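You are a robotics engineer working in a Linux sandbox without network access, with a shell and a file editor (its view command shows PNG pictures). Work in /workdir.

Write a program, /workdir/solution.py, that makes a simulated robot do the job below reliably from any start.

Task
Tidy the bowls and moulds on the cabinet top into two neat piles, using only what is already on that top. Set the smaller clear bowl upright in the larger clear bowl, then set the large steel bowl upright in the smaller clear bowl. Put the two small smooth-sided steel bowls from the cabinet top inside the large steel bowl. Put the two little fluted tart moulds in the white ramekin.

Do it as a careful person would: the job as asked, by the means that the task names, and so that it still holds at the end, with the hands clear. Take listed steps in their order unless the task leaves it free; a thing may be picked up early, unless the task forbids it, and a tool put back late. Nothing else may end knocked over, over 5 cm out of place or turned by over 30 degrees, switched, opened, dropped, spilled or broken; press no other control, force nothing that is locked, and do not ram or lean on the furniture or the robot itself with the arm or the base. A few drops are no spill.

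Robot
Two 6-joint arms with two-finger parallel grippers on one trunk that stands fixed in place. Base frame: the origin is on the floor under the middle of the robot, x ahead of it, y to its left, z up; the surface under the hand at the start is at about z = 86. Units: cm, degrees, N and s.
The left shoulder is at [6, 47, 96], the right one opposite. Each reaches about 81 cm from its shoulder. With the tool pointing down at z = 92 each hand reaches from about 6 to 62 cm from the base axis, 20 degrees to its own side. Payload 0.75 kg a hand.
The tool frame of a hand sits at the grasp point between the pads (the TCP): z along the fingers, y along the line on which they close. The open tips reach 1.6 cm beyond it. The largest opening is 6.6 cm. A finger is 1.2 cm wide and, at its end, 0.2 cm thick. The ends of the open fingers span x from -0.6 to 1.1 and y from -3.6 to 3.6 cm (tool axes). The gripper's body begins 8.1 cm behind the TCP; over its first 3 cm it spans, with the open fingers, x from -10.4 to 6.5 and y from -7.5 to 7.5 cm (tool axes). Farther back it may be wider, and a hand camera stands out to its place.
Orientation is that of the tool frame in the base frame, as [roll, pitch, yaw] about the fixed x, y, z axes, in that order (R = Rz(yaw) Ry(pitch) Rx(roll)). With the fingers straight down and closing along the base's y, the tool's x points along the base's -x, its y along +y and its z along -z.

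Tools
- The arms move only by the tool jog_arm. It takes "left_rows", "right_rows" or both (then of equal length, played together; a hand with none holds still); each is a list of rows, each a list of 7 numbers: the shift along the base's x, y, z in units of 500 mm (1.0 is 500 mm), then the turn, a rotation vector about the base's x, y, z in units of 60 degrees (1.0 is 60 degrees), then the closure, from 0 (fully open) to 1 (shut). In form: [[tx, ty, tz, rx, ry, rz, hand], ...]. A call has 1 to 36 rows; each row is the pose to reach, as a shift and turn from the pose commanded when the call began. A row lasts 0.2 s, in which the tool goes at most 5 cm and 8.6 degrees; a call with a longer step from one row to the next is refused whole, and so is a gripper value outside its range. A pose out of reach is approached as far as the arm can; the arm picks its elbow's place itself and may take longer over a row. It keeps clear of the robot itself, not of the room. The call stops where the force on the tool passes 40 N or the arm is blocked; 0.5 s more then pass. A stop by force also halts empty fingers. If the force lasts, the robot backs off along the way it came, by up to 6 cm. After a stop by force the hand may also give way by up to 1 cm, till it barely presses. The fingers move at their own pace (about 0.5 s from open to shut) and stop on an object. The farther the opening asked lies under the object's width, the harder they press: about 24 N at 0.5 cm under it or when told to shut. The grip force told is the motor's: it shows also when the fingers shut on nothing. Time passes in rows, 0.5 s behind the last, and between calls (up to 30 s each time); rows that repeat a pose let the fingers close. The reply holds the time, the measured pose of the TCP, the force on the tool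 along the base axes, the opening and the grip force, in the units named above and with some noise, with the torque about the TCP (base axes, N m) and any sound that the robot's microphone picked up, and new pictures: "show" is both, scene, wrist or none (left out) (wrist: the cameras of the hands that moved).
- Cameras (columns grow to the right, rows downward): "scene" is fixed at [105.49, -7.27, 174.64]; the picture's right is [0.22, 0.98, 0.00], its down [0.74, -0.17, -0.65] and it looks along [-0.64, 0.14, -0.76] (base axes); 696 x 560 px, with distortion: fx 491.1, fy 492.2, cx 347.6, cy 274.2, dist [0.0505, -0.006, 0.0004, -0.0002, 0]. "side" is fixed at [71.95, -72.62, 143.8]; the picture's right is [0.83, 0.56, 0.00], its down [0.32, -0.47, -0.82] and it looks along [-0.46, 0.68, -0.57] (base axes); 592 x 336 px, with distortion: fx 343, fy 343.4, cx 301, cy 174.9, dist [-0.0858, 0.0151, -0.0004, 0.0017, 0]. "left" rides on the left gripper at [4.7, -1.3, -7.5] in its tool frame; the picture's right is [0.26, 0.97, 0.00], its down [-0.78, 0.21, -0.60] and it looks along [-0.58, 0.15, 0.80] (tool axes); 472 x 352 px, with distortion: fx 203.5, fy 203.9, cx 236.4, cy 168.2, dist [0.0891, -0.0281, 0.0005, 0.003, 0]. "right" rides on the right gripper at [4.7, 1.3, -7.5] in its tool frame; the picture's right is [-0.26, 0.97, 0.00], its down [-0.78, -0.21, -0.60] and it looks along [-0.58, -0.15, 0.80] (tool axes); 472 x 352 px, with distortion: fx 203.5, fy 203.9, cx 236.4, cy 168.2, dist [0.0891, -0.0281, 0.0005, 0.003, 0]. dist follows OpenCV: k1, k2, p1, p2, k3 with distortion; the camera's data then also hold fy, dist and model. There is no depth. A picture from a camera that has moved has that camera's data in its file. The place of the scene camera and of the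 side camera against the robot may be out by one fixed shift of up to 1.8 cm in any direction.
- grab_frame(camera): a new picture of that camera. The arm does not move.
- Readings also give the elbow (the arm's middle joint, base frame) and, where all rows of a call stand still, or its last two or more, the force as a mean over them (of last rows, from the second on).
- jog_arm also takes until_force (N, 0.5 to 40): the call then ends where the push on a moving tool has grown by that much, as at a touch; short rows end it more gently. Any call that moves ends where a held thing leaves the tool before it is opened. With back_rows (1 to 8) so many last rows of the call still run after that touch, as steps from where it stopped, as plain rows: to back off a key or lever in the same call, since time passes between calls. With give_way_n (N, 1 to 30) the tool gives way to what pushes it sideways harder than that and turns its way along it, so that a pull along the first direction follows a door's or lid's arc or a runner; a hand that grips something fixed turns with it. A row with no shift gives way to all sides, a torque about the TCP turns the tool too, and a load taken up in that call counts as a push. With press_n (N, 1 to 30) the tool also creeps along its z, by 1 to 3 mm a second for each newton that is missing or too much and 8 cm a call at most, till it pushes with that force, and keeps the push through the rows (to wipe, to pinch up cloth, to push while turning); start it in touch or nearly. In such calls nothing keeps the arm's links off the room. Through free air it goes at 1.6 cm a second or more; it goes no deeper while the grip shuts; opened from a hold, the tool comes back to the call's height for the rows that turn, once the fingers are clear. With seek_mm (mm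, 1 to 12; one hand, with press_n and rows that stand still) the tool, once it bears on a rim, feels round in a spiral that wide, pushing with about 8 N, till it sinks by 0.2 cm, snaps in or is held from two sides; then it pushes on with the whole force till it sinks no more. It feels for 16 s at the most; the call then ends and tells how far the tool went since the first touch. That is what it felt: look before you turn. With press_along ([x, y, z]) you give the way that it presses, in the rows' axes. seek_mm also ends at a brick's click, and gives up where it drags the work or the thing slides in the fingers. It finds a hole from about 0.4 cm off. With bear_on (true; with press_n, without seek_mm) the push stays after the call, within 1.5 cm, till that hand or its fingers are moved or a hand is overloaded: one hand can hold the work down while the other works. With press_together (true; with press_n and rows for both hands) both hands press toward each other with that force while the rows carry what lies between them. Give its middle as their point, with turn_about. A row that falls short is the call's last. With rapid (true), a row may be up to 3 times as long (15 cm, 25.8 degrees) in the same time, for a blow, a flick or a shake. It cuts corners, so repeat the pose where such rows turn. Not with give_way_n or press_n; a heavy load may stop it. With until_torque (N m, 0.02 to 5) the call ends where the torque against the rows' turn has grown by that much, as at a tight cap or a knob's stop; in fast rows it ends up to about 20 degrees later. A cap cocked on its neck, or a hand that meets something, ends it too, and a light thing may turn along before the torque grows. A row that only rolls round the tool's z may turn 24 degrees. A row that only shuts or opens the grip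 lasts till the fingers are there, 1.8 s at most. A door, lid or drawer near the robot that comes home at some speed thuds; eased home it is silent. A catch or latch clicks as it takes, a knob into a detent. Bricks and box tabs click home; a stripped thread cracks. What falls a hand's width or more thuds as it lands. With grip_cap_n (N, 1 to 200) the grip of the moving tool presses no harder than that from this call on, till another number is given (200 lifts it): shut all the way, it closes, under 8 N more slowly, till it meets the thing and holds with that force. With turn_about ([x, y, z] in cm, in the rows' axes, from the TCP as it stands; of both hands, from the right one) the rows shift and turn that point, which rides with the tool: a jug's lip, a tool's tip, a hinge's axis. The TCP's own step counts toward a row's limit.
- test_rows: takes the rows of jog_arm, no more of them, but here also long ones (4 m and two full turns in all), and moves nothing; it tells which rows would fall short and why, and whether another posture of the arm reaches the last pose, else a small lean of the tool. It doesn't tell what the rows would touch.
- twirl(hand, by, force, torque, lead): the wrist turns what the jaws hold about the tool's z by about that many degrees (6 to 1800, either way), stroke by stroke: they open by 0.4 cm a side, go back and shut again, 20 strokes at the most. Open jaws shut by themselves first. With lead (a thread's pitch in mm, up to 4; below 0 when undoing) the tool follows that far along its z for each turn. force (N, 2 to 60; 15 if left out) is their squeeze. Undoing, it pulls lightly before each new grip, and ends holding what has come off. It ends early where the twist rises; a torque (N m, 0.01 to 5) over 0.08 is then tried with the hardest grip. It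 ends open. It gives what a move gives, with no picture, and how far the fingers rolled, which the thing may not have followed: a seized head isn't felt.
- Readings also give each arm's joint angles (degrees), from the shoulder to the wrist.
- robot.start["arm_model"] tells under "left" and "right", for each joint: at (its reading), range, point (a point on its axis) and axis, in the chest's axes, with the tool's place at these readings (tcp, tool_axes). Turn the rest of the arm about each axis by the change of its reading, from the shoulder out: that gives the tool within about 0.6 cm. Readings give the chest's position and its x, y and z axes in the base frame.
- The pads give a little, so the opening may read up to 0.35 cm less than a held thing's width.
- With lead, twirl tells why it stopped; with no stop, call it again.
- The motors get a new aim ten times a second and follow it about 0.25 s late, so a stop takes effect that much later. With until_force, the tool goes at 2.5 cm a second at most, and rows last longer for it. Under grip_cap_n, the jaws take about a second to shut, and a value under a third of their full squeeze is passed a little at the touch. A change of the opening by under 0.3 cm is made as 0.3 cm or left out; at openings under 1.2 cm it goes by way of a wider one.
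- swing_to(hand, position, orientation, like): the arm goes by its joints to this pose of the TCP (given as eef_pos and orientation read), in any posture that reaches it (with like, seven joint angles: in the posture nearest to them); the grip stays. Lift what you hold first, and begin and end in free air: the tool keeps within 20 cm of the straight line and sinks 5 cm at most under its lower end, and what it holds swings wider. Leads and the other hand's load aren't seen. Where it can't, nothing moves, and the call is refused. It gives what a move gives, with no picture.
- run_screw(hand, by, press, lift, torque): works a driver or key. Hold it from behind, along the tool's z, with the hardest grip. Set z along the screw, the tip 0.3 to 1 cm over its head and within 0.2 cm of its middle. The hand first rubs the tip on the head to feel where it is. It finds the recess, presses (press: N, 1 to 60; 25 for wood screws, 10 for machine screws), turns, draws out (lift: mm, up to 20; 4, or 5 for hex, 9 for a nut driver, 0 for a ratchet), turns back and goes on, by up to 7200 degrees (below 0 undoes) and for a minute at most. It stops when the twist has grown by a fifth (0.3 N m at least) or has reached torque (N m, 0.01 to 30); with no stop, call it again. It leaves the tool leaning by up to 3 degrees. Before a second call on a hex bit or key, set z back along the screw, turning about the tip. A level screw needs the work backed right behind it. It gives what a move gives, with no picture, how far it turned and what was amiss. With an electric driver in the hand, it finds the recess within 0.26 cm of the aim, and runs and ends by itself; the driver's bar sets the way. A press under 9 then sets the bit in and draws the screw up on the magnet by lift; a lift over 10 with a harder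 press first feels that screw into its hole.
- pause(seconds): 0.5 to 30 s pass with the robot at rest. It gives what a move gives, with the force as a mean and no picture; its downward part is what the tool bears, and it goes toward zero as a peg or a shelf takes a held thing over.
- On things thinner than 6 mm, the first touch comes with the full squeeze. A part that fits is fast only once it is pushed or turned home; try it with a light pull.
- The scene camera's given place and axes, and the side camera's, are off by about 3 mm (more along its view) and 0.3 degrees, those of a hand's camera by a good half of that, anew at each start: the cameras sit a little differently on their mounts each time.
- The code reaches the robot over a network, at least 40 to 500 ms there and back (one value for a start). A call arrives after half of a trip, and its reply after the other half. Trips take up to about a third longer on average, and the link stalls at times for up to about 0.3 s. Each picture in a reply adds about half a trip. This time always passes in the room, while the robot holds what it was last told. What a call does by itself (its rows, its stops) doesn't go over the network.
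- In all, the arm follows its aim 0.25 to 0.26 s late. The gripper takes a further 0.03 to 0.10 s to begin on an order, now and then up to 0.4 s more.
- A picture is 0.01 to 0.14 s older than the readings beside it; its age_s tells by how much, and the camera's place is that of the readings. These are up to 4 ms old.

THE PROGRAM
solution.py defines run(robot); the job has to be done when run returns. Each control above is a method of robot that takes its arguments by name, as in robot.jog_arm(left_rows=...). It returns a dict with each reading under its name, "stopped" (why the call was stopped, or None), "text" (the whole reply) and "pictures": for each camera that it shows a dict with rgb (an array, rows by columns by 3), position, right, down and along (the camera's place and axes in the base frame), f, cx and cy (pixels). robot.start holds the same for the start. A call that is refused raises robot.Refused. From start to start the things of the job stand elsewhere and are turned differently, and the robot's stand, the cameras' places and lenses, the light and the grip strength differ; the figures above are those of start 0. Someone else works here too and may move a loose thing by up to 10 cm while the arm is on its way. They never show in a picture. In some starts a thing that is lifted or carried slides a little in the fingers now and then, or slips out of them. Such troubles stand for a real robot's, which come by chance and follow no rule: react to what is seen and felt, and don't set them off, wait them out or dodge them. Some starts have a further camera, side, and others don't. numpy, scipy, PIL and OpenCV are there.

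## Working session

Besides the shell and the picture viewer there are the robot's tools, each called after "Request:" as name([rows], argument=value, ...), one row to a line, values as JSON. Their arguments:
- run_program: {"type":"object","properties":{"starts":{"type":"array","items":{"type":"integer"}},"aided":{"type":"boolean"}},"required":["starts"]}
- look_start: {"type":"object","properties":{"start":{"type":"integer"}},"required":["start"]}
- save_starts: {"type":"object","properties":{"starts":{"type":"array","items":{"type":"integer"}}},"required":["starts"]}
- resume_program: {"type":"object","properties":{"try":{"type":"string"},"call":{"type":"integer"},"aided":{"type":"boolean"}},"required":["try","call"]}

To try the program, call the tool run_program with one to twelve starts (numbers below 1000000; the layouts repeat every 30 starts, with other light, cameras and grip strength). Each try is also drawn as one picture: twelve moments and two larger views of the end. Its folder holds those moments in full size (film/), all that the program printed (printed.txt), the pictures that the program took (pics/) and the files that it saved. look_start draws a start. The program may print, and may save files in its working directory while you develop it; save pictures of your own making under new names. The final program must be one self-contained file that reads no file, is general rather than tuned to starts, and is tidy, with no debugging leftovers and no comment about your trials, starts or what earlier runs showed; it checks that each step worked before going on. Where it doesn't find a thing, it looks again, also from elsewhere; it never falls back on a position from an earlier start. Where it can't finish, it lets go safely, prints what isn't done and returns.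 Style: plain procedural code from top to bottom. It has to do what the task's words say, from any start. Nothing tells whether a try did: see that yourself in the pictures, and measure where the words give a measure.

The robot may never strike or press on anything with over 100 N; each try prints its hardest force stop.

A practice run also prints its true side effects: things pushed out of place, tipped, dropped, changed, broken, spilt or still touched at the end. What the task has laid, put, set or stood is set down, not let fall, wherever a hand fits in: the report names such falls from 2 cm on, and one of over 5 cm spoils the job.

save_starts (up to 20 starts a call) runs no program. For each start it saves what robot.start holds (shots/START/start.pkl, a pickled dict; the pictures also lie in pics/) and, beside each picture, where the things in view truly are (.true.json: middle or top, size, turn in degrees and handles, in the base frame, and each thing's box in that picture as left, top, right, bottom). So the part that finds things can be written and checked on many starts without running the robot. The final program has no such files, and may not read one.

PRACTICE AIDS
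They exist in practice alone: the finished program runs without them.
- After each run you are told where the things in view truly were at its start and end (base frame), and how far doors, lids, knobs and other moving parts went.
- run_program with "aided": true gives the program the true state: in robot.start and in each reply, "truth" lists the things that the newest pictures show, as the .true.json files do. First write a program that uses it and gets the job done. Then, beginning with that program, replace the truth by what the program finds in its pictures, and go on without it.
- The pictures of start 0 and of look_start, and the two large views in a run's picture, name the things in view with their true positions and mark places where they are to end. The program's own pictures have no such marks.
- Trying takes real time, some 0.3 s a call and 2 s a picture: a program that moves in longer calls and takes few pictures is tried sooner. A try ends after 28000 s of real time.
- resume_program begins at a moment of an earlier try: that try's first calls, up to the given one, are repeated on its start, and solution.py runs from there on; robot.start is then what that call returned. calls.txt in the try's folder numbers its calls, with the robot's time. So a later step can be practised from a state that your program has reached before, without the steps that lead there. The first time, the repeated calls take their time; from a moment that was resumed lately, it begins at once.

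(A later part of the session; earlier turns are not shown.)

View /workdir/v/a.png

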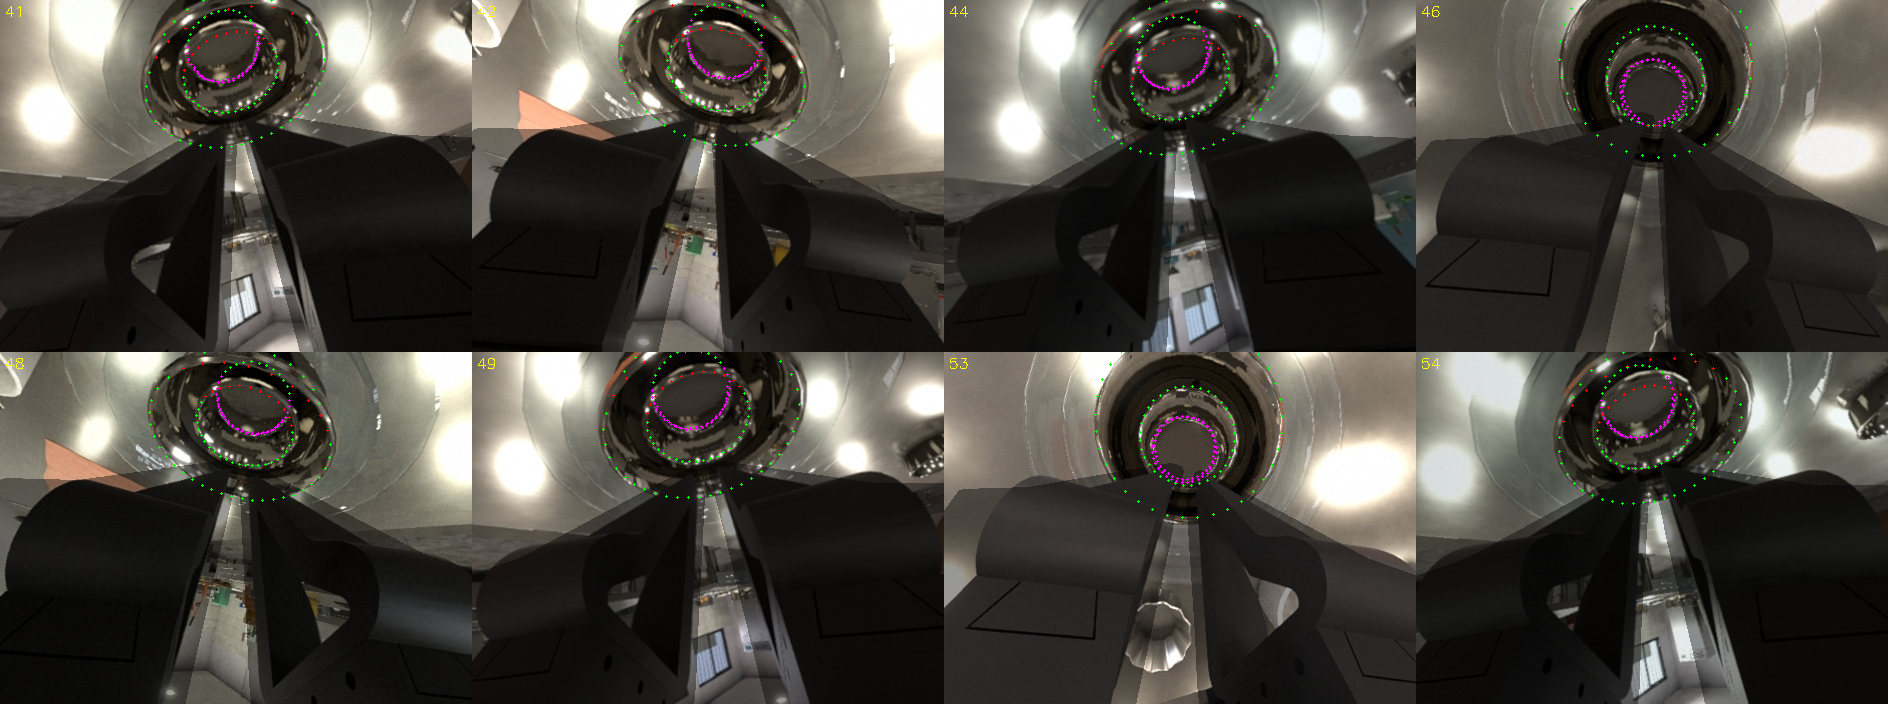

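```bash
cd /workdir && cp built.py keep/built_010.py && ls && wc -l motion.py sight.py job.py weights.py && cat job.py
```

```text
__pycache__
an.py
build.py
built.py
cal1.py
cal2.py
cal3.py
cal4.py
camfit.pkl
cup2.py
cup3.py
data.py
det.py
dev.py
dev_solution.py
fit1.pkl
fit_far.pkl
fit_near.pkl
fr.py
geo.py
hb.py
hb2.py
hb3.py
hb4.py
ins.py
job.py
jv.py
keep
kin.py
logger.py
miss.py
mkw.py
mont.py
motion.py
old
pics
pile1.py
prof.py
prune.py
push.py
reach.py
runs
sag.pkl
sag.py
sag2.py
seq.py
shift.py
shifts.pkl
shots
sight.py
slips.py
solution.py
start0
summ.py
t_plan.py
t_plan2.py
tr.py
train.py
train2.py
train3.py
v
vw.py
w_fixed.pkl
w_hand.pkl
w_nested.pkl
weights.py
wfit.pkl
wfit.py
wfit2.pkl
wr.py
  442 motion.py
  146 sight.py
  419 job.py
   21 weights.py
 1028 total
from sight import *
ABSENT, SEEN, SURE = -2.0, 2.0, 4.0
SLIP = np.array([0.3, 0.1, 0.35, 2.5, 5.0, 8.0])
VANTAGES = [(40, 18, 0), (54, 30, 25), (52, 10, 35)]

# ---------------------------------------------------------------- finding

def face(stack):
    """The thing by which a stack is told best."""
    return next((thing for thing in stack if thing['kind'] not in GLASS), stack[0])


def plainest_first(job):
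    return sorted(job['stacks'], key=lambda stack: (not stack[0]['found'], list(KINDS).index(face(stack)['kind'])))


def move_stack(stack, place):
    shift = (place - face(stack)['at']) * [1, 1, 0]
    for thing in stack:
        thing['at'] = thing['at'] + shift


def held_pose(arm):
    return hand_pose(arm) @ np.linalg.inv(arm['grip'])


def fixed_views(job):
    views = []
    for camera, shift in job['camera_shifts'].items():
        view = make_view(job['robot'].grab_frame(camera=camera)['pictures'][camera], camera)
        view['pose'] = shifted(view['pose'], shift)
        for arm in job['arms'].values():
            hide_arm(view, hand_pose(arm), arm['elbow'], arm['shoulder'])
        views.append(view)
    return views


def hand_view(job, arm):
    view = make_view(job['robot'].grab_frame(camera=arm['side'])['pictures'][arm['side']], arm['side'])
    view['mount'] = np.linalg.inv(arm['reading']) @ view['pose']
    view['pose'] = hand_pose(arm) @ view['mount']
    hide_fingers(view, hand_pose(arm), arm['width'])
    return view


def uncluttered(job, view, kind, stack):
    """The view without the opaque things of other stacks and, where glass is sought, without glare."""
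    view = dict(view, clear=view['clear'].copy())
    others = [(thing['kind'], make_pose(thing['at'])) for thing in standing(job, stack)]
    others += [(arm['held'][0]['kind'], held_pose(arm)) for arm in job['arms'].values()
               if arm['held'] and arm['held'] is not stack]
    for other, pose in others:
        if other not in GLASS:
            hide(view, apply(pose, shell_points(other)), 2)
    if kind in GLASS:
        view['clear'] *= blur(view['picture']['rgb'].max(2), 2) < 240
    return view


def best_near(views, kind, place):
    score, shift = climb(lambda shifts: evidence(views, kind, make_pose(place + shifts @ np.eye(2, 3))), 0.4 * np.eye(2))
    return score, place + np.r_[shift, 0]


def locate(job, views, stack):
    """Evidence for the stack and its place: near the last one, else anywhere on the top where there is room."""
    thing, kind = face(stack), face(stack)['kind']
    views = [uncluttered(job, view, kind, stack) for view in views]
    score, place = best_near(views, kind, thing['at']) if thing['found'] else (-np.inf, thing['at'])
    if score < SURE:
        places = grid(np.arange(24, 86, 0.6), np.arange(-56, 56, 0.6), [thing['at'][2]])
        places = places[room(places, stack[0]['kind'], standing(job, stack)) > -3]
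        best = best_near(views, kind, places[evidence(views, kind, make_pose(places)).argmax()])
        if best[0] > max(score + SURE, SEEN):
            score, place = best
    return score, place


def survey(job, views):
    """Find all stacks anew. Those that are found first are left out when the others are sought."""
    for stack in plainest_first(job):
        score, place = locate(job, views, stack)
        move_stack(stack, place)
        for thing in stack:
            thing['found'] = score > ABSENT


def track(job, views, stack):
    """With an arm in the way: follow the stack if it shows elsewhere. Gives the evidence for its place."""
    score, place = locate(job, views, stack)
    if score > SEEN and length(place - face(stack)['at']) > 1.0:
        move_stack(stack, place)
    return score


def align_side_camera(job):
    """Add the side camera to the fixed ones, shifted so that it agrees with the scene camera."""
    job['camera_shifts']['side'] = np.zeros(3)
    view = fixed_views(job)[-1]
    marks = [(uncluttered(job, view, stack[0]['kind'], stack), stack[0]) for stack in job['stacks'] if stack[0]['found']]
    score, shift = climb(lambda shifts: sum((evidence([seen], thing['kind'], make_pose(thing['at'] + shifts))
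                                             for seen, thing in marks), 0.0), np.diag([1.0, 1.0, 0.4]))
    job['camera_shifts']['side'] = -shift
    if score < 3 * SURE:
        del job['camera_shifts']['side']


def sight(job, arm, view, stack):
    """Where the hand's camera shows the stack, or None. Unless the stack has moved, this corrects the arm's model."""
    thing = face(stack)
    kind, middle = thing['kind'], 0.8 * rim(thing['kind'])[1] * UP
    to_hand = np.linalg.inv(hand_pose(arm))
    known = thing['at'] + middle
    slope = (apply(hand_pose(arm, 0.01 * np.eye(9)), apply(to_hand, known[None]))[:, 0] - known).T / 0.01
    doubt = slope @ arm['doubt'] @ slope.T
    views = [uncluttered(job, view, kind, stack)]
    if cues(views[0], kind, make_pose([thing['at']]))[0, 0] < 0.3:
        return None
    score, shift = climb(lambda shifts: evidence(views, kind, make_pose(thing['at'] + shifts)), doubt + 0.3 * np.eye(3))
    if score < 0:
        return None
    ray = (known - view['pose'][:3, 3]) / length(known - view['pose'][:3, 3])
    weight = np.linalg.inv(doubt + 0.3 ** 2 * np.eye(3) + 0.8 ** 2 * np.outer(ray, ray))
    if shift @ weight @ shift < 3.3 ** 2:
        gain = arm['doubt'] @ slope.T @ weight
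        arm['error'], arm['doubt'] = arm['error'] - gain @ shift, arm['doubt'] - gain @ slope @ arm['doubt']
        view['pose'] = hand_pose(arm) @ view['mount']
    seen = apply(hand_pose(arm) @ to_hand, (known + shift)[None])[0]
    return seen + ray * (known[2] - seen[2]) / ray[2] - middle


def calibrate(job, arm, view, *but):
    """Correct the arm's model by the things that its camera shows."""
    arm['doubt'] = arm['doubt'] + np.diag((0.08 * ARM_DOUBT) ** 2)
    for stack in plainest_first(job):
        if stack[0]['found'] and not any(stack is other for other in but):
            sight(job, arm, view, stack)


def refine(job, arm, view, stack):
    """Take the stack's place from the hand's camera. False if that doesn't show it."""
    calibrate(job, arm, view, stack)
    place = sight(job, arm, view, stack)
    if place is not None:
        move_stack(stack, place)
    return place is not None


def still_there(job, arm, view, stack, least):
    """Whether the stack is about where it stood. One that was missed here before and then
    turned up here once the arm was out of the way is only hard to see."""
    if refine(job, arm, view, stack):
        return True
    thing, stood = face(stack), face(stack)['at']
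    seen = track(job, fixed_views(job), stack) > least or length(thing['missed_at'] - stood) < 1.0
    if not seen:
        thing['missed_at'] = stood
    return seen and length(thing['at'] - stood) < 1.0


def held_views(job, arm, view, fixed):
    """The near and the far views of the held thing. Glass is too faint in the hand's own view."""
    kind = arm['held'][0]['kind']
    return [] if kind in GLASS else [view], [uncluttered(job, each, kind, arm['held']) for each in fixed]


def measure_grip(arm, near, far, spread):
    """Evidence that the thing is in the hand, the grip after it has slid and turned about the pinch,
    and how far the hand itself is from its reckoned place in the far views."""
    kind, hand, grip = arm['held'][0]['kind'], hand_pose(arm), arm['grip']
    pinch = pinch_frame(kind, -np.sign(grip[1, 3]), KINDS[kind]['bite'] / 2)

    def slipped(changes):
        slip = make_pose(changes[..., :3], Rotation.from_rotvec(changes[..., 3:6], degrees=True).as_matrix())
        return np.linalg.inv(grip) @ pinch @ slip @ np.linalg.inv(pinch)

    def rate(changes):
        poses = hand @ slipped(changes)
        return evidence(near, kind, poses) + evidence(far, kind, shifted(poses, changes[:, 6:]))

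    score, change = climb(rate, np.diag(np.r_[spread, 0.4, 0.4, 0.4] ** 2))
    change = change * (score > SEEN)
    return score, np.linalg.inv(slipped(change)), change[6:]


def overlook(job, arm, vantage):
    """The view from high above the top, on this arm's side."""
    x, y, lean = vantage
    arm['opening'] = MAX_OPENING
    fly(job, arm, make_pose([x, y * np.sign(arm['shoulder'][1]), TOP + 25], euler('Y', -lean) @ DOWN))
    view = hand_view(job, arm)
    calibrate(job, arm, view)
    return view


def look_again(job, wanted):
    """Look from more and more places till one of the wanted stacks is found."""
    views = []
    for vantage in VANTAGES:
        if not any(stack[0]['found'] for stack in wanted):
            for arm in job['arms'].values():
                views.append(overlook(job, arm, vantage))
                park(job, arm)
            survey(job, views + fixed_views(job))
    return [stack for stack in wanted if stack[0]['found']]


# ---------------------------------------------------------------- handling

def holding(arm):
    return 0.07 < arm['width'] < 1.5


def along_wall(kind, pose, grip):
    """The way up the wall that the hand at this pose pinches."""
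    return pose[:3, :3] @ grip[:3, :3].T @ euler('X', -np.sign(grip[1, 3]) * KINDS[kind]['lean'])[:, 2]


def inspect(job, arm, kind, place, turn):
    """The view of a thing from the hand, turned as given and drawn back till the fingers don't hide it."""
    radius, height = rim(kind)
    backs = 2.2 * radius + 1.5 + np.arange(12.0)
    poses = within_reach(arm, make_pose(place + height * UP - 0.6 * turn[:, 0] - np.outer(backs, turn[:, 2]), turn))
    rise = np.maximum(sunk(relief(standing(job), 2.5, False), poses, hand_points(arm['opening'])) + 2, 0)
    fly(job, arm, shifted(poses[rise.argmin()], rise.min() * UP))
    return hand_view(job, arm)


def pick_poses(thing, plan):
    """The hand's poses with the fingertips just above the rim, and down at the wall."""
    pick = make_pose(thing['at'], plan['pick'][:3, :3] @ plan['grip'][:3, :3].T) @ plan['grip']
    entry = shifted(pick, (KINDS[thing['kind']]['bite'] + 1.2) * along_wall(thing['kind'], pick, plan['grip']))
    return within_reach(plan['arm'], entry, pick), pick


def pick_up(job, stack, plan):
    """Pinch the thing's wall and lift it. False, with the hand empty and off the thing, if that didn't work."""
    arm, thing = plan['arm'], stack[0]
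    arm['opening'] = gape = KINDS[thing['kind']]['gape']
    view = inspect(job, arm, thing['kind'], thing['at'], plan['pick'][:3, :3])
    if not still_there(job, arm, view, stack, SEEN) or not follow(job, arm, pick_poses(thing, plan)[:1], 1.2):
        return False
    if not still_there(job, arm, hand_view(job, arm), stack, SEEN):
        return False
    entry, pick = pick_poses(thing, plan)
    settle(job, arm, entry, 3)
    astride = follow(job, arm, [pick], 0.8) and hand_pose(arm)[2, 3] < pick[2, 3] + 1.2
    if astride:
        settle(job, arm, pick, 1)
        set_fingers(job, arm, 0)
    if not astride or not holding(arm):
        set_fingers(job, arm, gape)
        follow(job, arm, [entry], 1.0)
        return False
    thing['found'], arm['held'], arm['grip'] = False, stack, plan['grip']
    follow(job, arm, [within_reach(arm, shifted(hand_pose(arm), 3 * UP), pick)], 1.0)
    return True


def carry(job, arm, put):
    """Bring the held thing over its place, keeping it low but clear of everything."""
    points = np.vstack([hand_points(0), apply(np.linalg.inv(arm['grip']), shell_points(arm['held'][0]['kind']))])
    heights, above = relief(standing(job), 2.0, False), put
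    for _ in range(3):
        above = within_reach(arm, shifted(above, max(sunk(heights, above, points) + 2, 0) * UP), put)
    return travel(job, arm, above, points, heights, 2.0) and holding(arm)


def lower(job, arm, put):
    """Straight down to put. False if the thing caught on something on the way."""
    high, low = (within_reach(arm, shifted(put, rise * UP), put)
                 for rise in (hand_pose(arm)[2, 3] - put[2, 3], min(hand_pose(arm)[2, 3] - put[2, 3], 3.5)))
    if not follow(job, arm, [high, low], 0.8) or hand_pose(arm)[2, 3] > low[2, 3] + 1.2:
        return False
    settle(job, arm, low, 3)
    return follow(job, arm, [put], 0.7) and hand_pose(arm)[2, 3] < put[2, 3] + 1.2


def let_go(job, arm, seat):
    """Open the fingers as far as there is room and draw them up off the wall. A finger can wedge between
    two rims; if the thing comes up with it, it is set back and the finger is eased toward its middle."""
    thing, place = arm['held'][0], held_pose(arm)[:3, 3]
    thing['at'] = np.array([place[0], place[1], TOP])
    out = 1.7 * (along_wall(thing['kind'], hand_pose(arm), arm['grip']) + UP)
    heights = relief(standing(job), 0.7)
    roomy = [gap for gap in RELEASE + np.arange(0, 1.3, 0.3) if sunk(heights, hand_pose(arm), hand_points(gap)) < 0]
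    set_fingers(job, arm, max(roomy, default=RELEASE))
    hand = hand_pose(arm)
    inward = (place - hand[:3, 3]) * [1, 1, 0] / length((place - hand[:3, 3])[:2])
    follow(job, arm, [within_reach(arm, shifted(hand, out), hand)], 0.8)
    for ease in (0.8, 1.4):
        near, far = held_views(job, arm, hand_view(job, arm), fixed_views(job))
        if measure_grip(arm, near, far, SLIP)[0] < max(best_near(near + far, thing['kind'], seat)[0], 0) + SEEN:
            break
        eased = shifted(hand, np.array([np.zeros(3), ease * inward, ease * inward + 3.4 * UP]))
        follow(job, arm, within_reach(arm, eased, hand), 0.6)
    arm['held'], hand = None, hand_pose(arm)
    follow(job, arm, [within_reach(arm, shifted(hand, max(TOP + rim('big')[1] + 3 - hand[2, 3], 1) * UP), hand)], 1.5)


def put_down(job, arm, pile, spot):
    """Set the held thing into the pile, or with an empty pile onto the top at spot. False if it wasn't set down."""
    thing, kind = arm['held'][0], arm['held'][0]['kind']
    for attempt in range(4):
        free = pile or room(spot[None], kind, standing(job))[0] > -1.5
        cost, put, yaw = plan_put(arm, arm['grip'], target(job, kind, pile, spot))
        if not free or cost > FEASIBLE or not holding(arm):
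            break
        if not carry(job, arm, put):
            continue
        view = hand_view(job, arm)
        if pile and not still_there(job, arm, view, pile, ABSENT):
            break
        _, arm['grip'], shift = measure_grip(arm, *held_views(job, arm, view, fixed_views(job)), 0.6 * SLIP)
        arm['error'] = arm['error'] + np.r_[np.zeros(6), shift]
        goal = target(job, kind, pile, spot)
        _, put, _ = plan_put(arm, arm['grip'], goal, yaw)
        seated = lower(job, arm, put)
        if holding(arm) and (seated or (attempt > 1 and hand_pose(arm)[2, 3] < put[2, 3] + 3)):
            let_go(job, arm, goal['seat'])
            thing['found'] = not pile
            return True
    return False


def give_up_hold(job, arm):
    """Let go of what may still be held, once it is down on whatever lies under it."""
    if holding(arm):
        drop = sunk(relief(standing(job), 0), held_pose(arm), shell_points(arm['held'][0]['kind']))
        follow(job, arm, [shifted(hand_pose(arm), min(drop, 0) * UP)], 0.8)
    let_go(job, arm, held_pose(arm)[:3, 3])


def join_pile(job, stack, plan, set_down):
    """See where the thing that has left the hand is now, and count it to the pile if it lies there."""
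    arm, pile, thing, kind = plan['arm'], plan['pile'], stack[0], stack[0]['kind']
    view = inspect(job, arm, kind, seat_in(pile), plan['put'][:3, :3])
    refine(job, arm, view, pile)
    park(job, arm)
    views = fixed_views(job)
    telling = views if face(pile)['kind'] in GLASS else [view]
    inside, place = best_near([uncluttered(job, each, kind, pile) for each in telling], kind, seat_in(pile))
    astray, _ = locate(job, views, stack)
    if astray < max(inside, SEEN) and (set_down or inside > SURE):
        thing.update(found=True, at=place if inside > SEEN else seat_in(pile), confirmed=inside > ABSENT)
        job['stacks'] = [other for other in job['stacks'] if other is not stack]
        pile.append(thing)
    return views


def transfer(job, stack, plan):
    """Carry out the plan as far as it goes; it ends with the hand empty and parked, and all places up to date."""
    arm, views = plan['arm'], None
    if pick_up(job, stack, plan):
        if holding(arm):
            view, fixed = hand_view(job, arm), fixed_views(job)
            arm['grip'] = measure_grip(arm, *held_views(job, arm, view, fixed), SLIP)[1]
            for other in plainest_first(job):
                if other[0]['found']:
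                    track(job, fixed, other)
        set_down = put_down(job, arm, plan['pile'], plan['spot'])
        if not set_down and not put_down(job, arm, [], stack[0]['at']):
            give_up_hold(job, arm)
        if plan['pile'] and not stack[0]['found']:
            views = join_pile(job, stack, plan, set_down)
    park(job, arm)
    survey(job, views or fixed_views(job))


def add_to_pile(job, pile, kind):
    """Bring one more thing of this kind into the pile."""
    count = len(pile)
    for _ in range(6):
        loose = look_again(job, [stack for stack in job['stacks'] if stack[0]['kind'] == kind])
        if not loose or not look_again(job, [pile]):
            break
        loose.sort(key=lambda stack: (stack[0]['tries'] // 3, length(stack[0]['at'] - pile[0]['at'])))
        for stack in loose:
            plan = plan_step(job, stack, pile)
            if plan:
                stack[0]['tries'] += 1
                transfer(job, stack, plan)
                break
        if not plan or len(pile) > count:
            break
    return len(pile) > count


def take_stock(job):
    """Find the things, and tie the side camera and both arms to the scene camera."""
    for arm in job['arms'].values():
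        park(job, arm)
    survey(job, fixed_views(job))
    if 'side' in job['robot'].start['pictures']:
        align_side_camera(job)
        survey(job, fixed_views(job))
    for arm in job['arms'].values():
        overlook(job, arm, VANTAGES[0])
        park(job, arm)
    rims = [thing['at'] + ring(rim(thing['kind'])[0], 0, 16) for thing in standing(job)]
    job['known_top'] = cv2.convexHull(np.vstack(rims + [[[50, 0, TOP]]])[:, :2].astype(np.float32))


def run(robot):
    kinds = [kind for base, contents in PILES.items() for kind in [base] + contents]
    job = dict(robot=robot, arms={side: new_arm(side) for side in SHOULDER}, camera_shifts={'scene': np.zeros(3)},
               stacks=[[dict(kind=kind, at=TOP * UP, found=False, missed_at=np.inf, tries=0)] for kind in kinds])
    take_readings(job, robot.start)
    take_stock(job)
    for base, contents in PILES.items():
        pile = next(stack for stack in job['stacks'] if stack[0]['kind'] == base)
        for kind in contents:
            if not add_to_pile(job, pile, kind):
                break
        for thing in pile[1:]:
            if not thing['confirmed']:
                print(f"A {KINDS[thing['kind']]['name']} was set into its pile, but could not be made out there.")
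        for kind in contents[len(pile) - 1:]:
            print(f"Not done: a {KINDS[kind]['name']} is not in the pile on the {KINDS[base]['name']}.")
```

```bash
cd /workdir && cat motion.py
```

```text
"""Piles the bowls and the tart moulds on the cabinet top.

The things are found by laying models of their outlines over the pictures. The fixed cameras
give the layout; the hand cameras correct each arm's model and show how a thing sits in the
fingers. Each thing is pinched by its wall and lowered into its pile.

Lengths are in cm, angles in degrees. A pose is a 4x4 matrix in the base frame, and a thing's
frame sits at the middle of its foot. A stack is a list of nested things, the lowest first.
"""
import cv2
import numpy as np
from scipy.spatial.transform import Rotation

PILES = {'big': ['mid', 'steel', 'cup', 'cup'], 'ramekin': ['mould', 'mould']}
GLASS = ('big', 'mid')

# wall: outer (radius, height) from foot to rim; floor: radius of the inner floor; seat: height at
# which the next thing rests in it; lean: slope of the wall at the rim; bite: how far the fingers
# reach below the rim; gape: their opening before the grasp; leeway: their distance from the pile.
KINDS = {
    'ramekin': dict(name='white ramekin', wall=[(3.5, 0), (4.05, 5.0)], thick=0.35, floor=3.1, seat=0.4),
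    'steel': dict(name='large steel bowl', wall=[(3.2, 0), (4.6, 1.7), (5.8, 3.6), (6.5, 6.1)],
                  thick=0.2, floor=3.15, seat=0.4, lean=8, bite=2.0, gape=3.6, leeway=1.0),
    'cup': dict(name='small steel bowl', wall=[(3.15, 0), (3.85, 3.4)],
                thick=0.15, floor=2.9, seat=3.1, lean=7, bite=1.5, gape=3.0, leeway=0.7),
    'mould': dict(name='tart mould', wall=[(1.85, 0), (3.1, 2.7)],
                  thick=0.15, floor=1.7, seat=1.5, lean=20, bite=1.25, gape=2.6, leeway=0.25),
    'big': dict(name='larger clear bowl', wall=[(4.6, 0), (7.1, 1.9), (8.8, 4.4), (9.6, 6.6), (9.9, 8.1)],
                thick=0.3, floor=4.8, seat=0.4),
    'mid': dict(name='smaller clear bowl', wall=[(3.9, 0), (6.0, 1.6), (7.45, 3.75), (8.15, 5.6), (8.4, 6.9)],
                thick=0.3, floor=4.1, seat=0.4, lean=12, bite=2.3, gape=4.4, leeway=1.0),
}

TOP = 86.0
UP = np.array([0.0, 0.0, 1.0])
DOWN = np.diag([-1.0, 1.0, -1.0])
CELL, MAP_ORIGIN, MAP_SHAPE = 0.1, np.array([10.0, -70.0]), (900, 1400)

SHOULDER = {'left': np.array([6.0, 47.0, 96.0]), 'right': np.array([6.0, -47.0, 96.0])}
UPPER_ARM, FOREARM, HAND = 30.58, 30.0, 20.0
EASY_REACH, FULL_REACH = 58.0, 60.2
JOINT_PLAY = np.array([0.25, 1.1, 0.55, 0.35, 0.45, 0.35])
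ARM_DOUBT = np.array([0.7, 0.7, 0.7, 1.8, 1.5, 3.0, 0.8, 0.8, 0.3])
MAX_OPENING, RELEASE = 6.6, 1.2

# Costs of a plan: one under EASY is taken at once, one over FEASIBLE is not tried.
EASY, FEASIBLE = 4.0, 16.0


# ---------------------------------------------------------------- geometry

def make_pose(place, turn=np.eye(3)):
    place, turn = np.asarray(place, float), np.asarray(turn)
    pose = np.zeros(np.broadcast_shapes(place.shape[:-1], turn.shape[:-2]) + (4, 4))
    pose[..., :3, :3], pose[..., :3, 3], pose[..., 3, 3] = turn, place, 1
    return pose


def euler(axes, *angles):
    angles = np.stack(np.broadcast_arrays(*angles), -1)
    turns = Rotation.from_euler(axes, angles.reshape(-1, len(axes)), degrees=True).as_matrix()
    return turns.reshape(angles.shape[:-1] + (3, 3))


def apply(pose, points):
    return points @ np.swapaxes(pose[..., :3, :3], -1, -2) + pose[..., None, :3, 3]


def shifted(pose, by):
    return make_pose(pose[..., :3, 3] + by, pose[..., :3, :3])


def length(vectors):
    return np.linalg.norm(vectors, axis=-1)


def grid(*values):
    """All combinations of the values, one to a row."""
    return np.column_stack([v.ravel() for v in np.meshgrid(*values, indexing='ij')])


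def ring(radius, height, count):
    angle = np.linspace(0, 2 * np.pi, count, endpoint=False)
    return np.column_stack([radius * np.cos(angle), radius * np.sin(angle), np.full(count, height)])


def rim(kind):
    """Radius and height of the rim."""
    return KINDS[kind]['wall'][-1]


def shell_points(kind):
    radii, heights = np.transpose(KINDS[kind]['wall'])
    return np.vstack([ring(np.interp(z, heights, radii), z, 20) for z in np.linspace(0, heights[-1], 6)])


def standing(job, *but):
    """The things whose places are known, but for those of the given stacks."""
    return [thing for stack in job['stacks'] if stack[0]['found'] and not any(stack is other for other in but)
            for thing in stack]


def room(places, kind, things):
    """The gap between a rim of this kind at each place and the nearest other rim."""
    gaps = [length(places[:, :2] - thing['at'][:2]) - rim(thing['kind'])[0] - rim(kind)[0] for thing in things]
    return np.min(gaps + [np.full(len(places), np.inf)], axis=0)


# ---------------------------------------------------------------- the arms' model

def new_arm(side):
    """error: what the six joints' readings are off by, and a shift against the scene camera; doubt: its covariance."""
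    return dict(side=side, shoulder=SHOULDER[side], error=np.zeros(9), doubt=np.diag(ARM_DOUBT ** 2),
                lead=np.zeros(6), opening=MAX_OPENING, held=None)


def wrist(arm, poses):
    """From the shoulder to the wrist."""
    return poses[..., :3, 3] - HAND * poses[..., :3, 2] - arm['shoulder'] - arm['error'][6:]


def joints(arm, poses):
    """Heading, upper arm's rise, elbow's bend, and the wrist's roll, pitch and roll."""
    w = wrist(arm, poses)
    span = np.minimum(length(w), UPPER_ARM + FOREARM - 0.01)
    heading = np.degrees(np.arctan2(w[:, 1], w[:, 0]))
    rise = np.degrees(np.arctan2(w[:, 2], length(w[:, :2])))
    upper = np.degrees(np.arccos((UPPER_ARM ** 2 + span ** 2 - FOREARM ** 2) / (2 * UPPER_ARM * span)))
    fore = np.degrees(np.arccos((FOREARM ** 2 + span ** 2 - UPPER_ARM ** 2) / (2 * FOREARM * span)))
    forearm = euler('ZY', heading, 90 - rise + fore)
    hand = Rotation.from_matrix(np.swapaxes(forearm, 1, 2) @ poses[:, :3, :3])
    return np.column_stack([heading, rise + upper, upper + fore, hand.as_euler('ZYZ', degrees=True)])


def pose_at(arm, q):
    """The hand's pose at these joint angles."""
    upper = euler('ZY', q[..., 0], 90 - q[..., 1])
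    forearm = euler('ZY', q[..., 0], 90 - q[..., 1] + q[..., 2])
    hand = forearm @ euler('ZYZ', q[..., 3], q[..., 4], q[..., 5])
    return make_pose(arm['shoulder'] + UPPER_ARM * upper[..., 2] + FOREARM * forearm[..., 2] + HAND * hand[..., 2], hand)


def hand_pose(arm, change=0):
    """Where the hand truly is, or would be with this change to the arm's error."""
    error = arm['error'] + change
    return shifted(pose_at(arm, arm['joints'] + error[..., :6]), error[..., 6:])


def strain(arm, poses):
    """A cost that is 0 where the arm takes these poses with ease."""
    q, span = joints(arm, poses), length(wrist(arm, poses))
    beyond = [20 * (span - FULL_REACH + 0.6), 2 * (span - EASY_REACH), 0.4 * (span - EASY_REACH + 1.5),
              q[:, 2] - 150, abs(q[:, 3]) - 100, 20 - q[:, 4], q[:, 4] - 118, abs(q[:, 5]) - 160,
              0.002 * abs(abs(q[:, 5]) - 80)]
    return np.maximum(beyond, 0).sum(0)


def within_reach(arm, poses, *like):
    """The poses, drawn level toward the shoulder till they lie within easy reach, or as far out as those in like."""
    reach = min(max([EASY_REACH] + [length(wrist(arm, pose)) for pose in like]), FULL_REACH)
    w = wrist(arm, poses)
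    out = length(w[..., :2])
    excess = np.maximum(out - np.sqrt(reach ** 2 - w[..., 2] ** 2), 0)
    return shifted(poses, -w * [1, 1, 0] * (excess / out)[..., None])


def to_coordinates(arm, poses, axes):
    """Place and Euler angles; the turn about z is counted so that the wrist never rolls through its stop."""
    angles = Rotation.from_matrix(poses[:, :3, :3] @ DOWN).as_euler(axes, degrees=True)
    heading, z = joints(arm, poses)[:, 0], axes.index('Z')
    angles[:, z] = heading + (angles[:, z] - heading + 180) % 360 - 180
    return np.column_stack([poses[:, :3, 3], angles])


def from_coordinates(values, axes):
    return make_pose(values[:, :3], euler(axes, *values[:, 3:].T) @ DOWN)


# ---------------------------------------------------------------- clearance

def hand_points(opening):
    """Points on the fingers and on the underside of the gripper's body, in the tool frame."""
    along, across, outer, side = grid(np.linspace(0, 1, 11), [0, 0.5, 1], [0, 1], [-1, 1]).T
    fingers = np.column_stack([-0.35 - 1.65 * along + across * (1.2 + 3 * along),
                               side * (opening / 2 + outer * (0.2 + 2.7 * along)), 1.6 - 5.9 * along])
    return np.vstack([fingers, grid([-2.5, 0, 2.9], [-opening / 2 - 2.9, opening / 2 + 2.9], [-5.2, -6.2, -7.2]),
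                      grid([-3, 0, 3], np.linspace(-7.5, 7.5, 13), [-8.1]), grid([-3, 3], [-7.5, 7.5], [-11]),
                      grid(np.linspace(-10.4, 6.5, 15), [-3.5, 0, 3.5], [-8.1]),
                      grid([-10.4, 6.5], [-3.5, 3.5], [-11]), grid([3.5, 6.5], [-3, 0, 3], [-7.3])])


def relief(things, margin, hollow=True):
    """Height map of the top with the things on it, grown sideways by margin."""
    heights = np.full(MAP_SHAPE, TOP, np.float32)
    for thing in things:
        kind = KINDS[thing['kind']]
        radii, levels = np.transpose(kind['wall'])
        middle = (thing['at'][:2] - MAP_ORIGIN) / CELL
        size = (radii[-1] + margin) / CELL + 1
        low, high = np.maximum(middle - size, 0).astype(int), np.minimum(middle + size, MAP_SHAPE).astype(int)
        i, j = np.ogrid[low[0]:high[0], low[1]:high[1]]
        r = np.hypot(i - middle[0], j - middle[1]) * CELL
        inside = np.maximum(np.interp(r + margin + kind['thick'], radii, levels), kind['seat'] if hollow else levels[-1])
        heights[i, j] = np.maximum(heights[i, j], np.where(r <= radii[-1] + margin, thing['at'][2] + inside, 0))
    return heights


def sunk(heights, poses, points):
    """How far each pose must rise for all its points to clear the height map."""
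    world = apply(poses, points)
    cell = np.clip((world[..., :2] - MAP_ORIGIN) / CELL + 0.5, 0, np.array(MAP_SHAPE) - 1).astype(int)
    return (heights[cell[..., 0], cell[..., 1]] - world[..., 2]).max(-1)


# ---------------------------------------------------------------- planning

def pinch_frame(kind, inward, depth):
    """A frame in the wall, so deep below the rim and with z up the wall. The thing's middle is to its inward side in y."""
    shape, (radius, height) = KINDS[kind], rim(kind)
    wall = euler('X', inward * shape['lean'])
    return make_pose(np.array([0, -inward * (radius - shape['thick'] / 2), height]) - depth * wall[:, 2], wall)


def rim_grip(kind, inward, twist):
    """The hand's pose in a thing's frame when it pinches the wall, turned by twist about the line of closing."""
    pinch = pinch_frame(kind, inward, KINDS[kind]['bite'] - 1.6 * np.cos(np.radians(twist)))
    return pinch @ make_pose(np.zeros(3), euler('Y', twist) @ DOWN) @ make_pose([-0.25, 0, 0])


def seat_in(pile):
    return pile[-1]['at'] + KINDS[pile[-1]['kind']]['seat'] * UP


def target(job, kind, pile, spot, *but):
    """What plan_put needs to know of a pile, or with an empty pile of a spot on the top."""
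    others = standing(job, pile, *but)
    return dict(kind=kind, seat=seat_in(pile) if pile else spot, level=bool(pile) and pile[-1]['kind'] == kind,
                snug=relief(pile, 0), others=relief(others, 1.5),
                roomy=np.maximum(relief(pile, KINDS[kind]['leeway']), relief(others, 0.2)))


def rate_put(arm, grip, goal, ways):
    """Cost and hand pose for each way (yaw, shift, tilt, roll) to hold a thing as low over its seat as there is room."""
    yaw, shift, tilt, roll = ways.T
    inward, middle, turn = -np.sign(grip[1, 3]), rim(goal['kind'])[1] / 2 * UP, euler('Z', yaw)
    thing = make_pose(goal['seat'] + middle + turn[:, :, 1] * (inward * shift)[:, None],
                      turn @ euler('XY', inward * tilt, roll)) @ make_pose(-middle)
    fingers = hand_points(RELEASE)
    fall = np.maximum(sunk(goal['snug'], thing, shell_points(goal['kind'])), sunk(goal['roomy'], thing @ grip, fingers))
    poses = shifted(thing @ grip, fall[:, None] * UP)
    askew = 0.3 * shift ** 2 + (tilt / np.where(tilt < 0, 26, 20)) ** 2 + (roll / 16) ** 2
    cost = fall + 2 * np.maximum(fall - 1.3, 0) + askew * (4 if goal['level'] else 1) + strain(arm, poses)
    return cost + np.clip(sunk(goal['others'], poses, fingers) + 0.5, 0, 2), poses


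def plan_put(arm, grip, goal, yaw=None):
    """Cost, hand pose and the thing's yaw for the best way to leave it at its seat with room to open the fingers."""
    yaws = np.arange(0, 360, 10.0) if yaw is None else np.array([yaw])
    yaws = yaws[np.argsort(strain(arm, make_pose(goal['seat'], euler('Z', yaws)) @ grip))[:4]]
    ways = grid(yaws, [0, 0.4, 0.8], [-24, -16, -8, 0, 8], [-8, 0, 8])
    steps = np.random.default_rng(0).normal(size=(100, 4)) * [10 if yaw is None else 2, 0.3, 5, 5]
    for scale in (1, 0.6, 0.3, 0):
        cost, poses = rate_put(arm, grip, goal, ways)
        best = cost.argmin()
        ways = ways[best] + np.vstack([np.zeros(4), scale * steps])
    return cost[best], poses[best], ways[0, 0]


def carry_strain(arm, picks, put):
    """The worst strain on the way from each pick to put."""
    start, end = to_coordinates(arm, picks, 'ZXY'), to_coordinates(arm, put[None], 'ZXY')
    worst = 0.001 * abs(end - start)[:, 3]
    for part in (0.15, 0.3, 0.5, 0.7, 0.85):
        poses = shifted(from_coordinates(start + part * (end - start), 'ZXY'), 7 * UP)
        drawn = within_reach(arm, poses)
        worst = np.maximum(worst, strain(arm, drawn) - 0.7 + 0.15 * length((poses - drawn)[:, :3, 3]))
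    return worst


def plan_move(job, arm, stack, start, pile, spot=None):
    """The grip and the hand poses with which this arm best takes a thing from start to a pile or a spot."""
    kind, others = stack[0]['kind'], standing(job, stack)
    goal = target(job, kind, pile, spot, stack)
    crowding = [(weight, relief(others, margin)) for weight, margin in ((5, 0.3), (0.7, 1.0), (0.2, 2.0))]
    fingers = hand_points(KINDS[kind]['gape'])
    best = dict(cost=np.inf)
    for twist, inward in grid([0, -15, 15, -28, 28, -40, 40, -52, 52], [-1, 1]):
        grip = rim_grip(kind, inward, twist)
        picks = make_pose(start, euler('Z', np.arange(0, 360, 7.5))) @ grip
        cost = (twist / 35) ** 2 + max(abs(twist) - 40, 0) / 2 + 0.5 * (inward * arm['shoulder'][1] < 0)
        cost += strain(arm, picks)
        cost += sum(weight * np.clip(sunk(heights, picks, fingers) + 0.5, 0, 2) for weight, heights in crowding)
        if cost.min() < min(best['cost'], FEASIBLE):
            put_cost, put, _ = plan_put(arm, grip, goal)
            cost += put_cost + carry_strain(arm, picks, put)
            if cost.min() < best['cost']:
                best = dict(cost=cost.min(), arm=arm, grip=grip, pick=picks[cost.argmin()], put=put, pile=pile, spot=spot)
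    return best


def free_spots(job, stack):
    """Places on the top, among the things, where both arms could handle this one; the best first."""
    radius = rim(stack[0]['kind'])[0]
    spots = grid(np.arange(25.0, 80), np.arange(-30.0, 31), [TOP])
    inland = np.array([cv2.pointPolygonTest(job['known_top'], (x, y), True) for x, y, _ in spots])
    gap = room(spots, stack[0]['kind'], standing(job, stack))
    far = np.max([length((spots - shoulder)[:, :2]) for shoulder in SHOULDER.values()], axis=0)
    cost = np.maximum(far - 60, 0) / 3 + np.maximum(4 - gap, 0) + np.maximum(radius + 2 - inland, 0) / 2
    chosen = []
    for i in np.argsort(cost):
        if gap[i] > 1.0 and inland[i] > 0.8 * radius and all(length(spots[i] - s) > 2.5 for s in chosen):
            chosen.append(spots[i])
    return chosen[:5]


def plan_step(job, stack, pile):
    """Straight to the pile where one arm reaches both, else to a free spot for the other arm to go on from."""
    arms, start = list(job['arms'].values()), stack[0]['at']
    best = min((plan_move(job, arm, stack, start, pile) for arm in arms), key=lambda plan: plan['cost'])
    if best['cost'] > EASY:
        giver, taker = sorted(arms, key=lambda arm: -length(seat_in(pile) - arm['shoulder']))
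        for spot in free_spots(job, stack):
            first = plan_move(job, giver, stack, start, [], spot)
            first['cost'] = max(first['cost'], plan_move(job, taker, stack, spot, pile)['cost']) + 1.0
            best = min(best, first, key=lambda plan: plan['cost'])
            if best['cost'] < EASY:
                break
    return best if best['cost'] < FEASIBLE else None


# ---------------------------------------------------------------- moving

def take_readings(job, reply):
    for side, arm in job['arms'].items():
        arm['reading'] = make_pose(reply[side + '_eef_pos'], euler('xyz', *reply[side + '_orientation']))
        arm['joints'] = joints(new_arm(side), arm['reading'][None])[0]
        arm['elbow'], arm['width'] = np.array(reply[side + '_elbow']), reply[side + '_opening']


def blend(arm, poses, pace, eased):
    """Poses along the given ones, about pace apart. A held thing stays level on the way."""
    axes = 'ZXY' if arm['held'] else 'XYZ'
    knots = to_coordinates(arm, np.array(poses), axes)
    change = np.diff(knots, axis=0)
    way = np.r_[0, np.cumsum(np.maximum(length(change[:, :3]), length(change[:, 3:]) / 2.2) + 1e-6)]
    count = int(np.ceil(way[-1] / pace)) + 2
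    speed = np.minimum(np.minimum(np.arange(count), np.arange(count)[::-1]) + 1, 3 if eased else 1)
    at = np.r_[0, np.cumsum(speed)] / speed.sum() * way[-1]
    path = from_coordinates(np.column_stack([np.interp(at, way, column) for column in knots.T]), axes)
    return within_reach(arm, path, poses[0], poses[-1])


def jog_rows(commands, closure):
    """Rows from the first command through the others, split into calls."""
    steps = [commands[0]]
    for command in commands[1:]:
        last = steps[-1]
        shift = command[:3, 3] - last[:3, 3]
        turn = Rotation.from_matrix(command[:3, :3] @ last[:3, :3].T).as_rotvec()
        count = int(max(length(shift) / 4.5, np.degrees(length(turn)) / 8)) + 1
        steps += [make_pose(last[:3, 3] + shift * k / count,
                            Rotation.from_rotvec(turn * k / count).as_matrix() @ last[:3, :3])
                  for k in range(1, count + 1)]
    calls = []
    for first in range(0, len(steps) - 1, 36):
        part = np.array(steps[first:first + 37])
        turns = Rotation.from_matrix(part[1:, :3, :3] @ part[0, :3, :3].T).as_rotvec(degrees=True)
        shifts = part[1:, :3, 3] - part[0, :3, 3]
        calls.append(np.column_stack([shifts / 50, turns / 60, np.full(len(turns), closure)]).tolist())
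    return calls


def play(job, arm, path, gain):
    """Run along the path, leading each joint by its play. Tells why the arm stopped short, or None."""
    q = joints(arm, path) - arm['error'][:6]
    q[0] = arm['joints']
    leads = [arm['lead']]
    for change in np.diff(q, axis=0):
        leads.append(np.clip(leads[-1] + gain * change, -JOINT_PLAY, JOINT_PLAY))
    arm['lead'] = leads[-1]
    for rows in jog_rows(pose_at(arm, q + leads), 1 - arm['opening'] / MAX_OPENING):
        try:
            reply = job['robot'].jog_arm(**{arm['side'] + '_rows': rows})
        except job['robot'].Refused:
            return 'refused'
        take_readings(job, reply)
        if reply['stopped']:
            arm['lead'] = np.zeros(6)
            return reply['stopped']
        if length(path[:, :3, 3] - hand_pose(arm)[:3, 3]).min() > 4:
            return 'off the path'
    return None


def follow(job, arm, waypoints, pace, gain=6):
    """Move through the waypoints. A stretched arm reads its own friction as force, so it goes on after such a stop."""
    for _ in range(3):
        path = blend(arm, [hand_pose(arm), *waypoints], pace, True)
        stop = play(job, arm, path, gain)
        if not stop or 'force' not in stop or length(wrist(arm, hand_pose(arm))) < EASY_REACH - 1.5:
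            break
        waypoints = path[length(path[:-1, :3, 3] - hand_pose(arm)[:3, 3]).argmin() + 1:]
    return not stop


def settle(job, arm, goal, nudges):
    """Work off what the joints' friction has left of the way to a goal."""
    for _ in range(nudges):
        if length(hand_pose(arm)[:3, 3] - goal[:3, 3]) > 0.25:
            follow(job, arm, [goal], 1.0, 0.7)


def set_fingers(job, arm, opening):
    arm['opening'] = opening
    rows = [[0.0] * 6 + [1 - opening / MAX_OPENING]] * 2
    take_readings(job, job['robot'].jog_arm(**{arm['side'] + '_rows': rows}))


def travel(job, arm, goal, points, heights, pace):
    """Move to goal on a way that keeps the points 2 cm above the height map."""
    start = hand_pose(arm)
    path = blend(arm, [start, goal], 1.5, False)
    apart = abs(np.subtract.outer(np.arange(len(path)), np.arange(len(path))))
    for _ in range(2):
        level = path[:, 2, 3] + np.maximum(sunk(heights, path, points) + 2, 0)
        level = (level - 0.9 * np.maximum(apart - 1, 0)).max(1)
        path = within_reach(arm, shifted(path, (level - path[:, 2, 3])[:, None] * UP), start, goal)
    return follow(job, arm, [*path, goal], pace)


def fly(job, arm, goal):
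    """Take the empty hand to goal, over the top of everything."""
    heights = np.maximum(relief(standing(job), 2.5, False), TOP + rim('big')[1])
    return travel(job, arm, within_reach(arm, goal), hand_points(arm['opening']), heights, 3.0)


def park(job, arm):
    """Draw the hand back over the robot's stand, out of the cameras' way."""
    place = arm['shoulder'] + [19, 0, 14]
    for _ in range(2):
        if length(hand_pose(arm)[:3, 3] - place) > 3:
            fly(job, arm, make_pose(place, euler('Z', -45 * np.sign(place[1])) @ DOWN))
```

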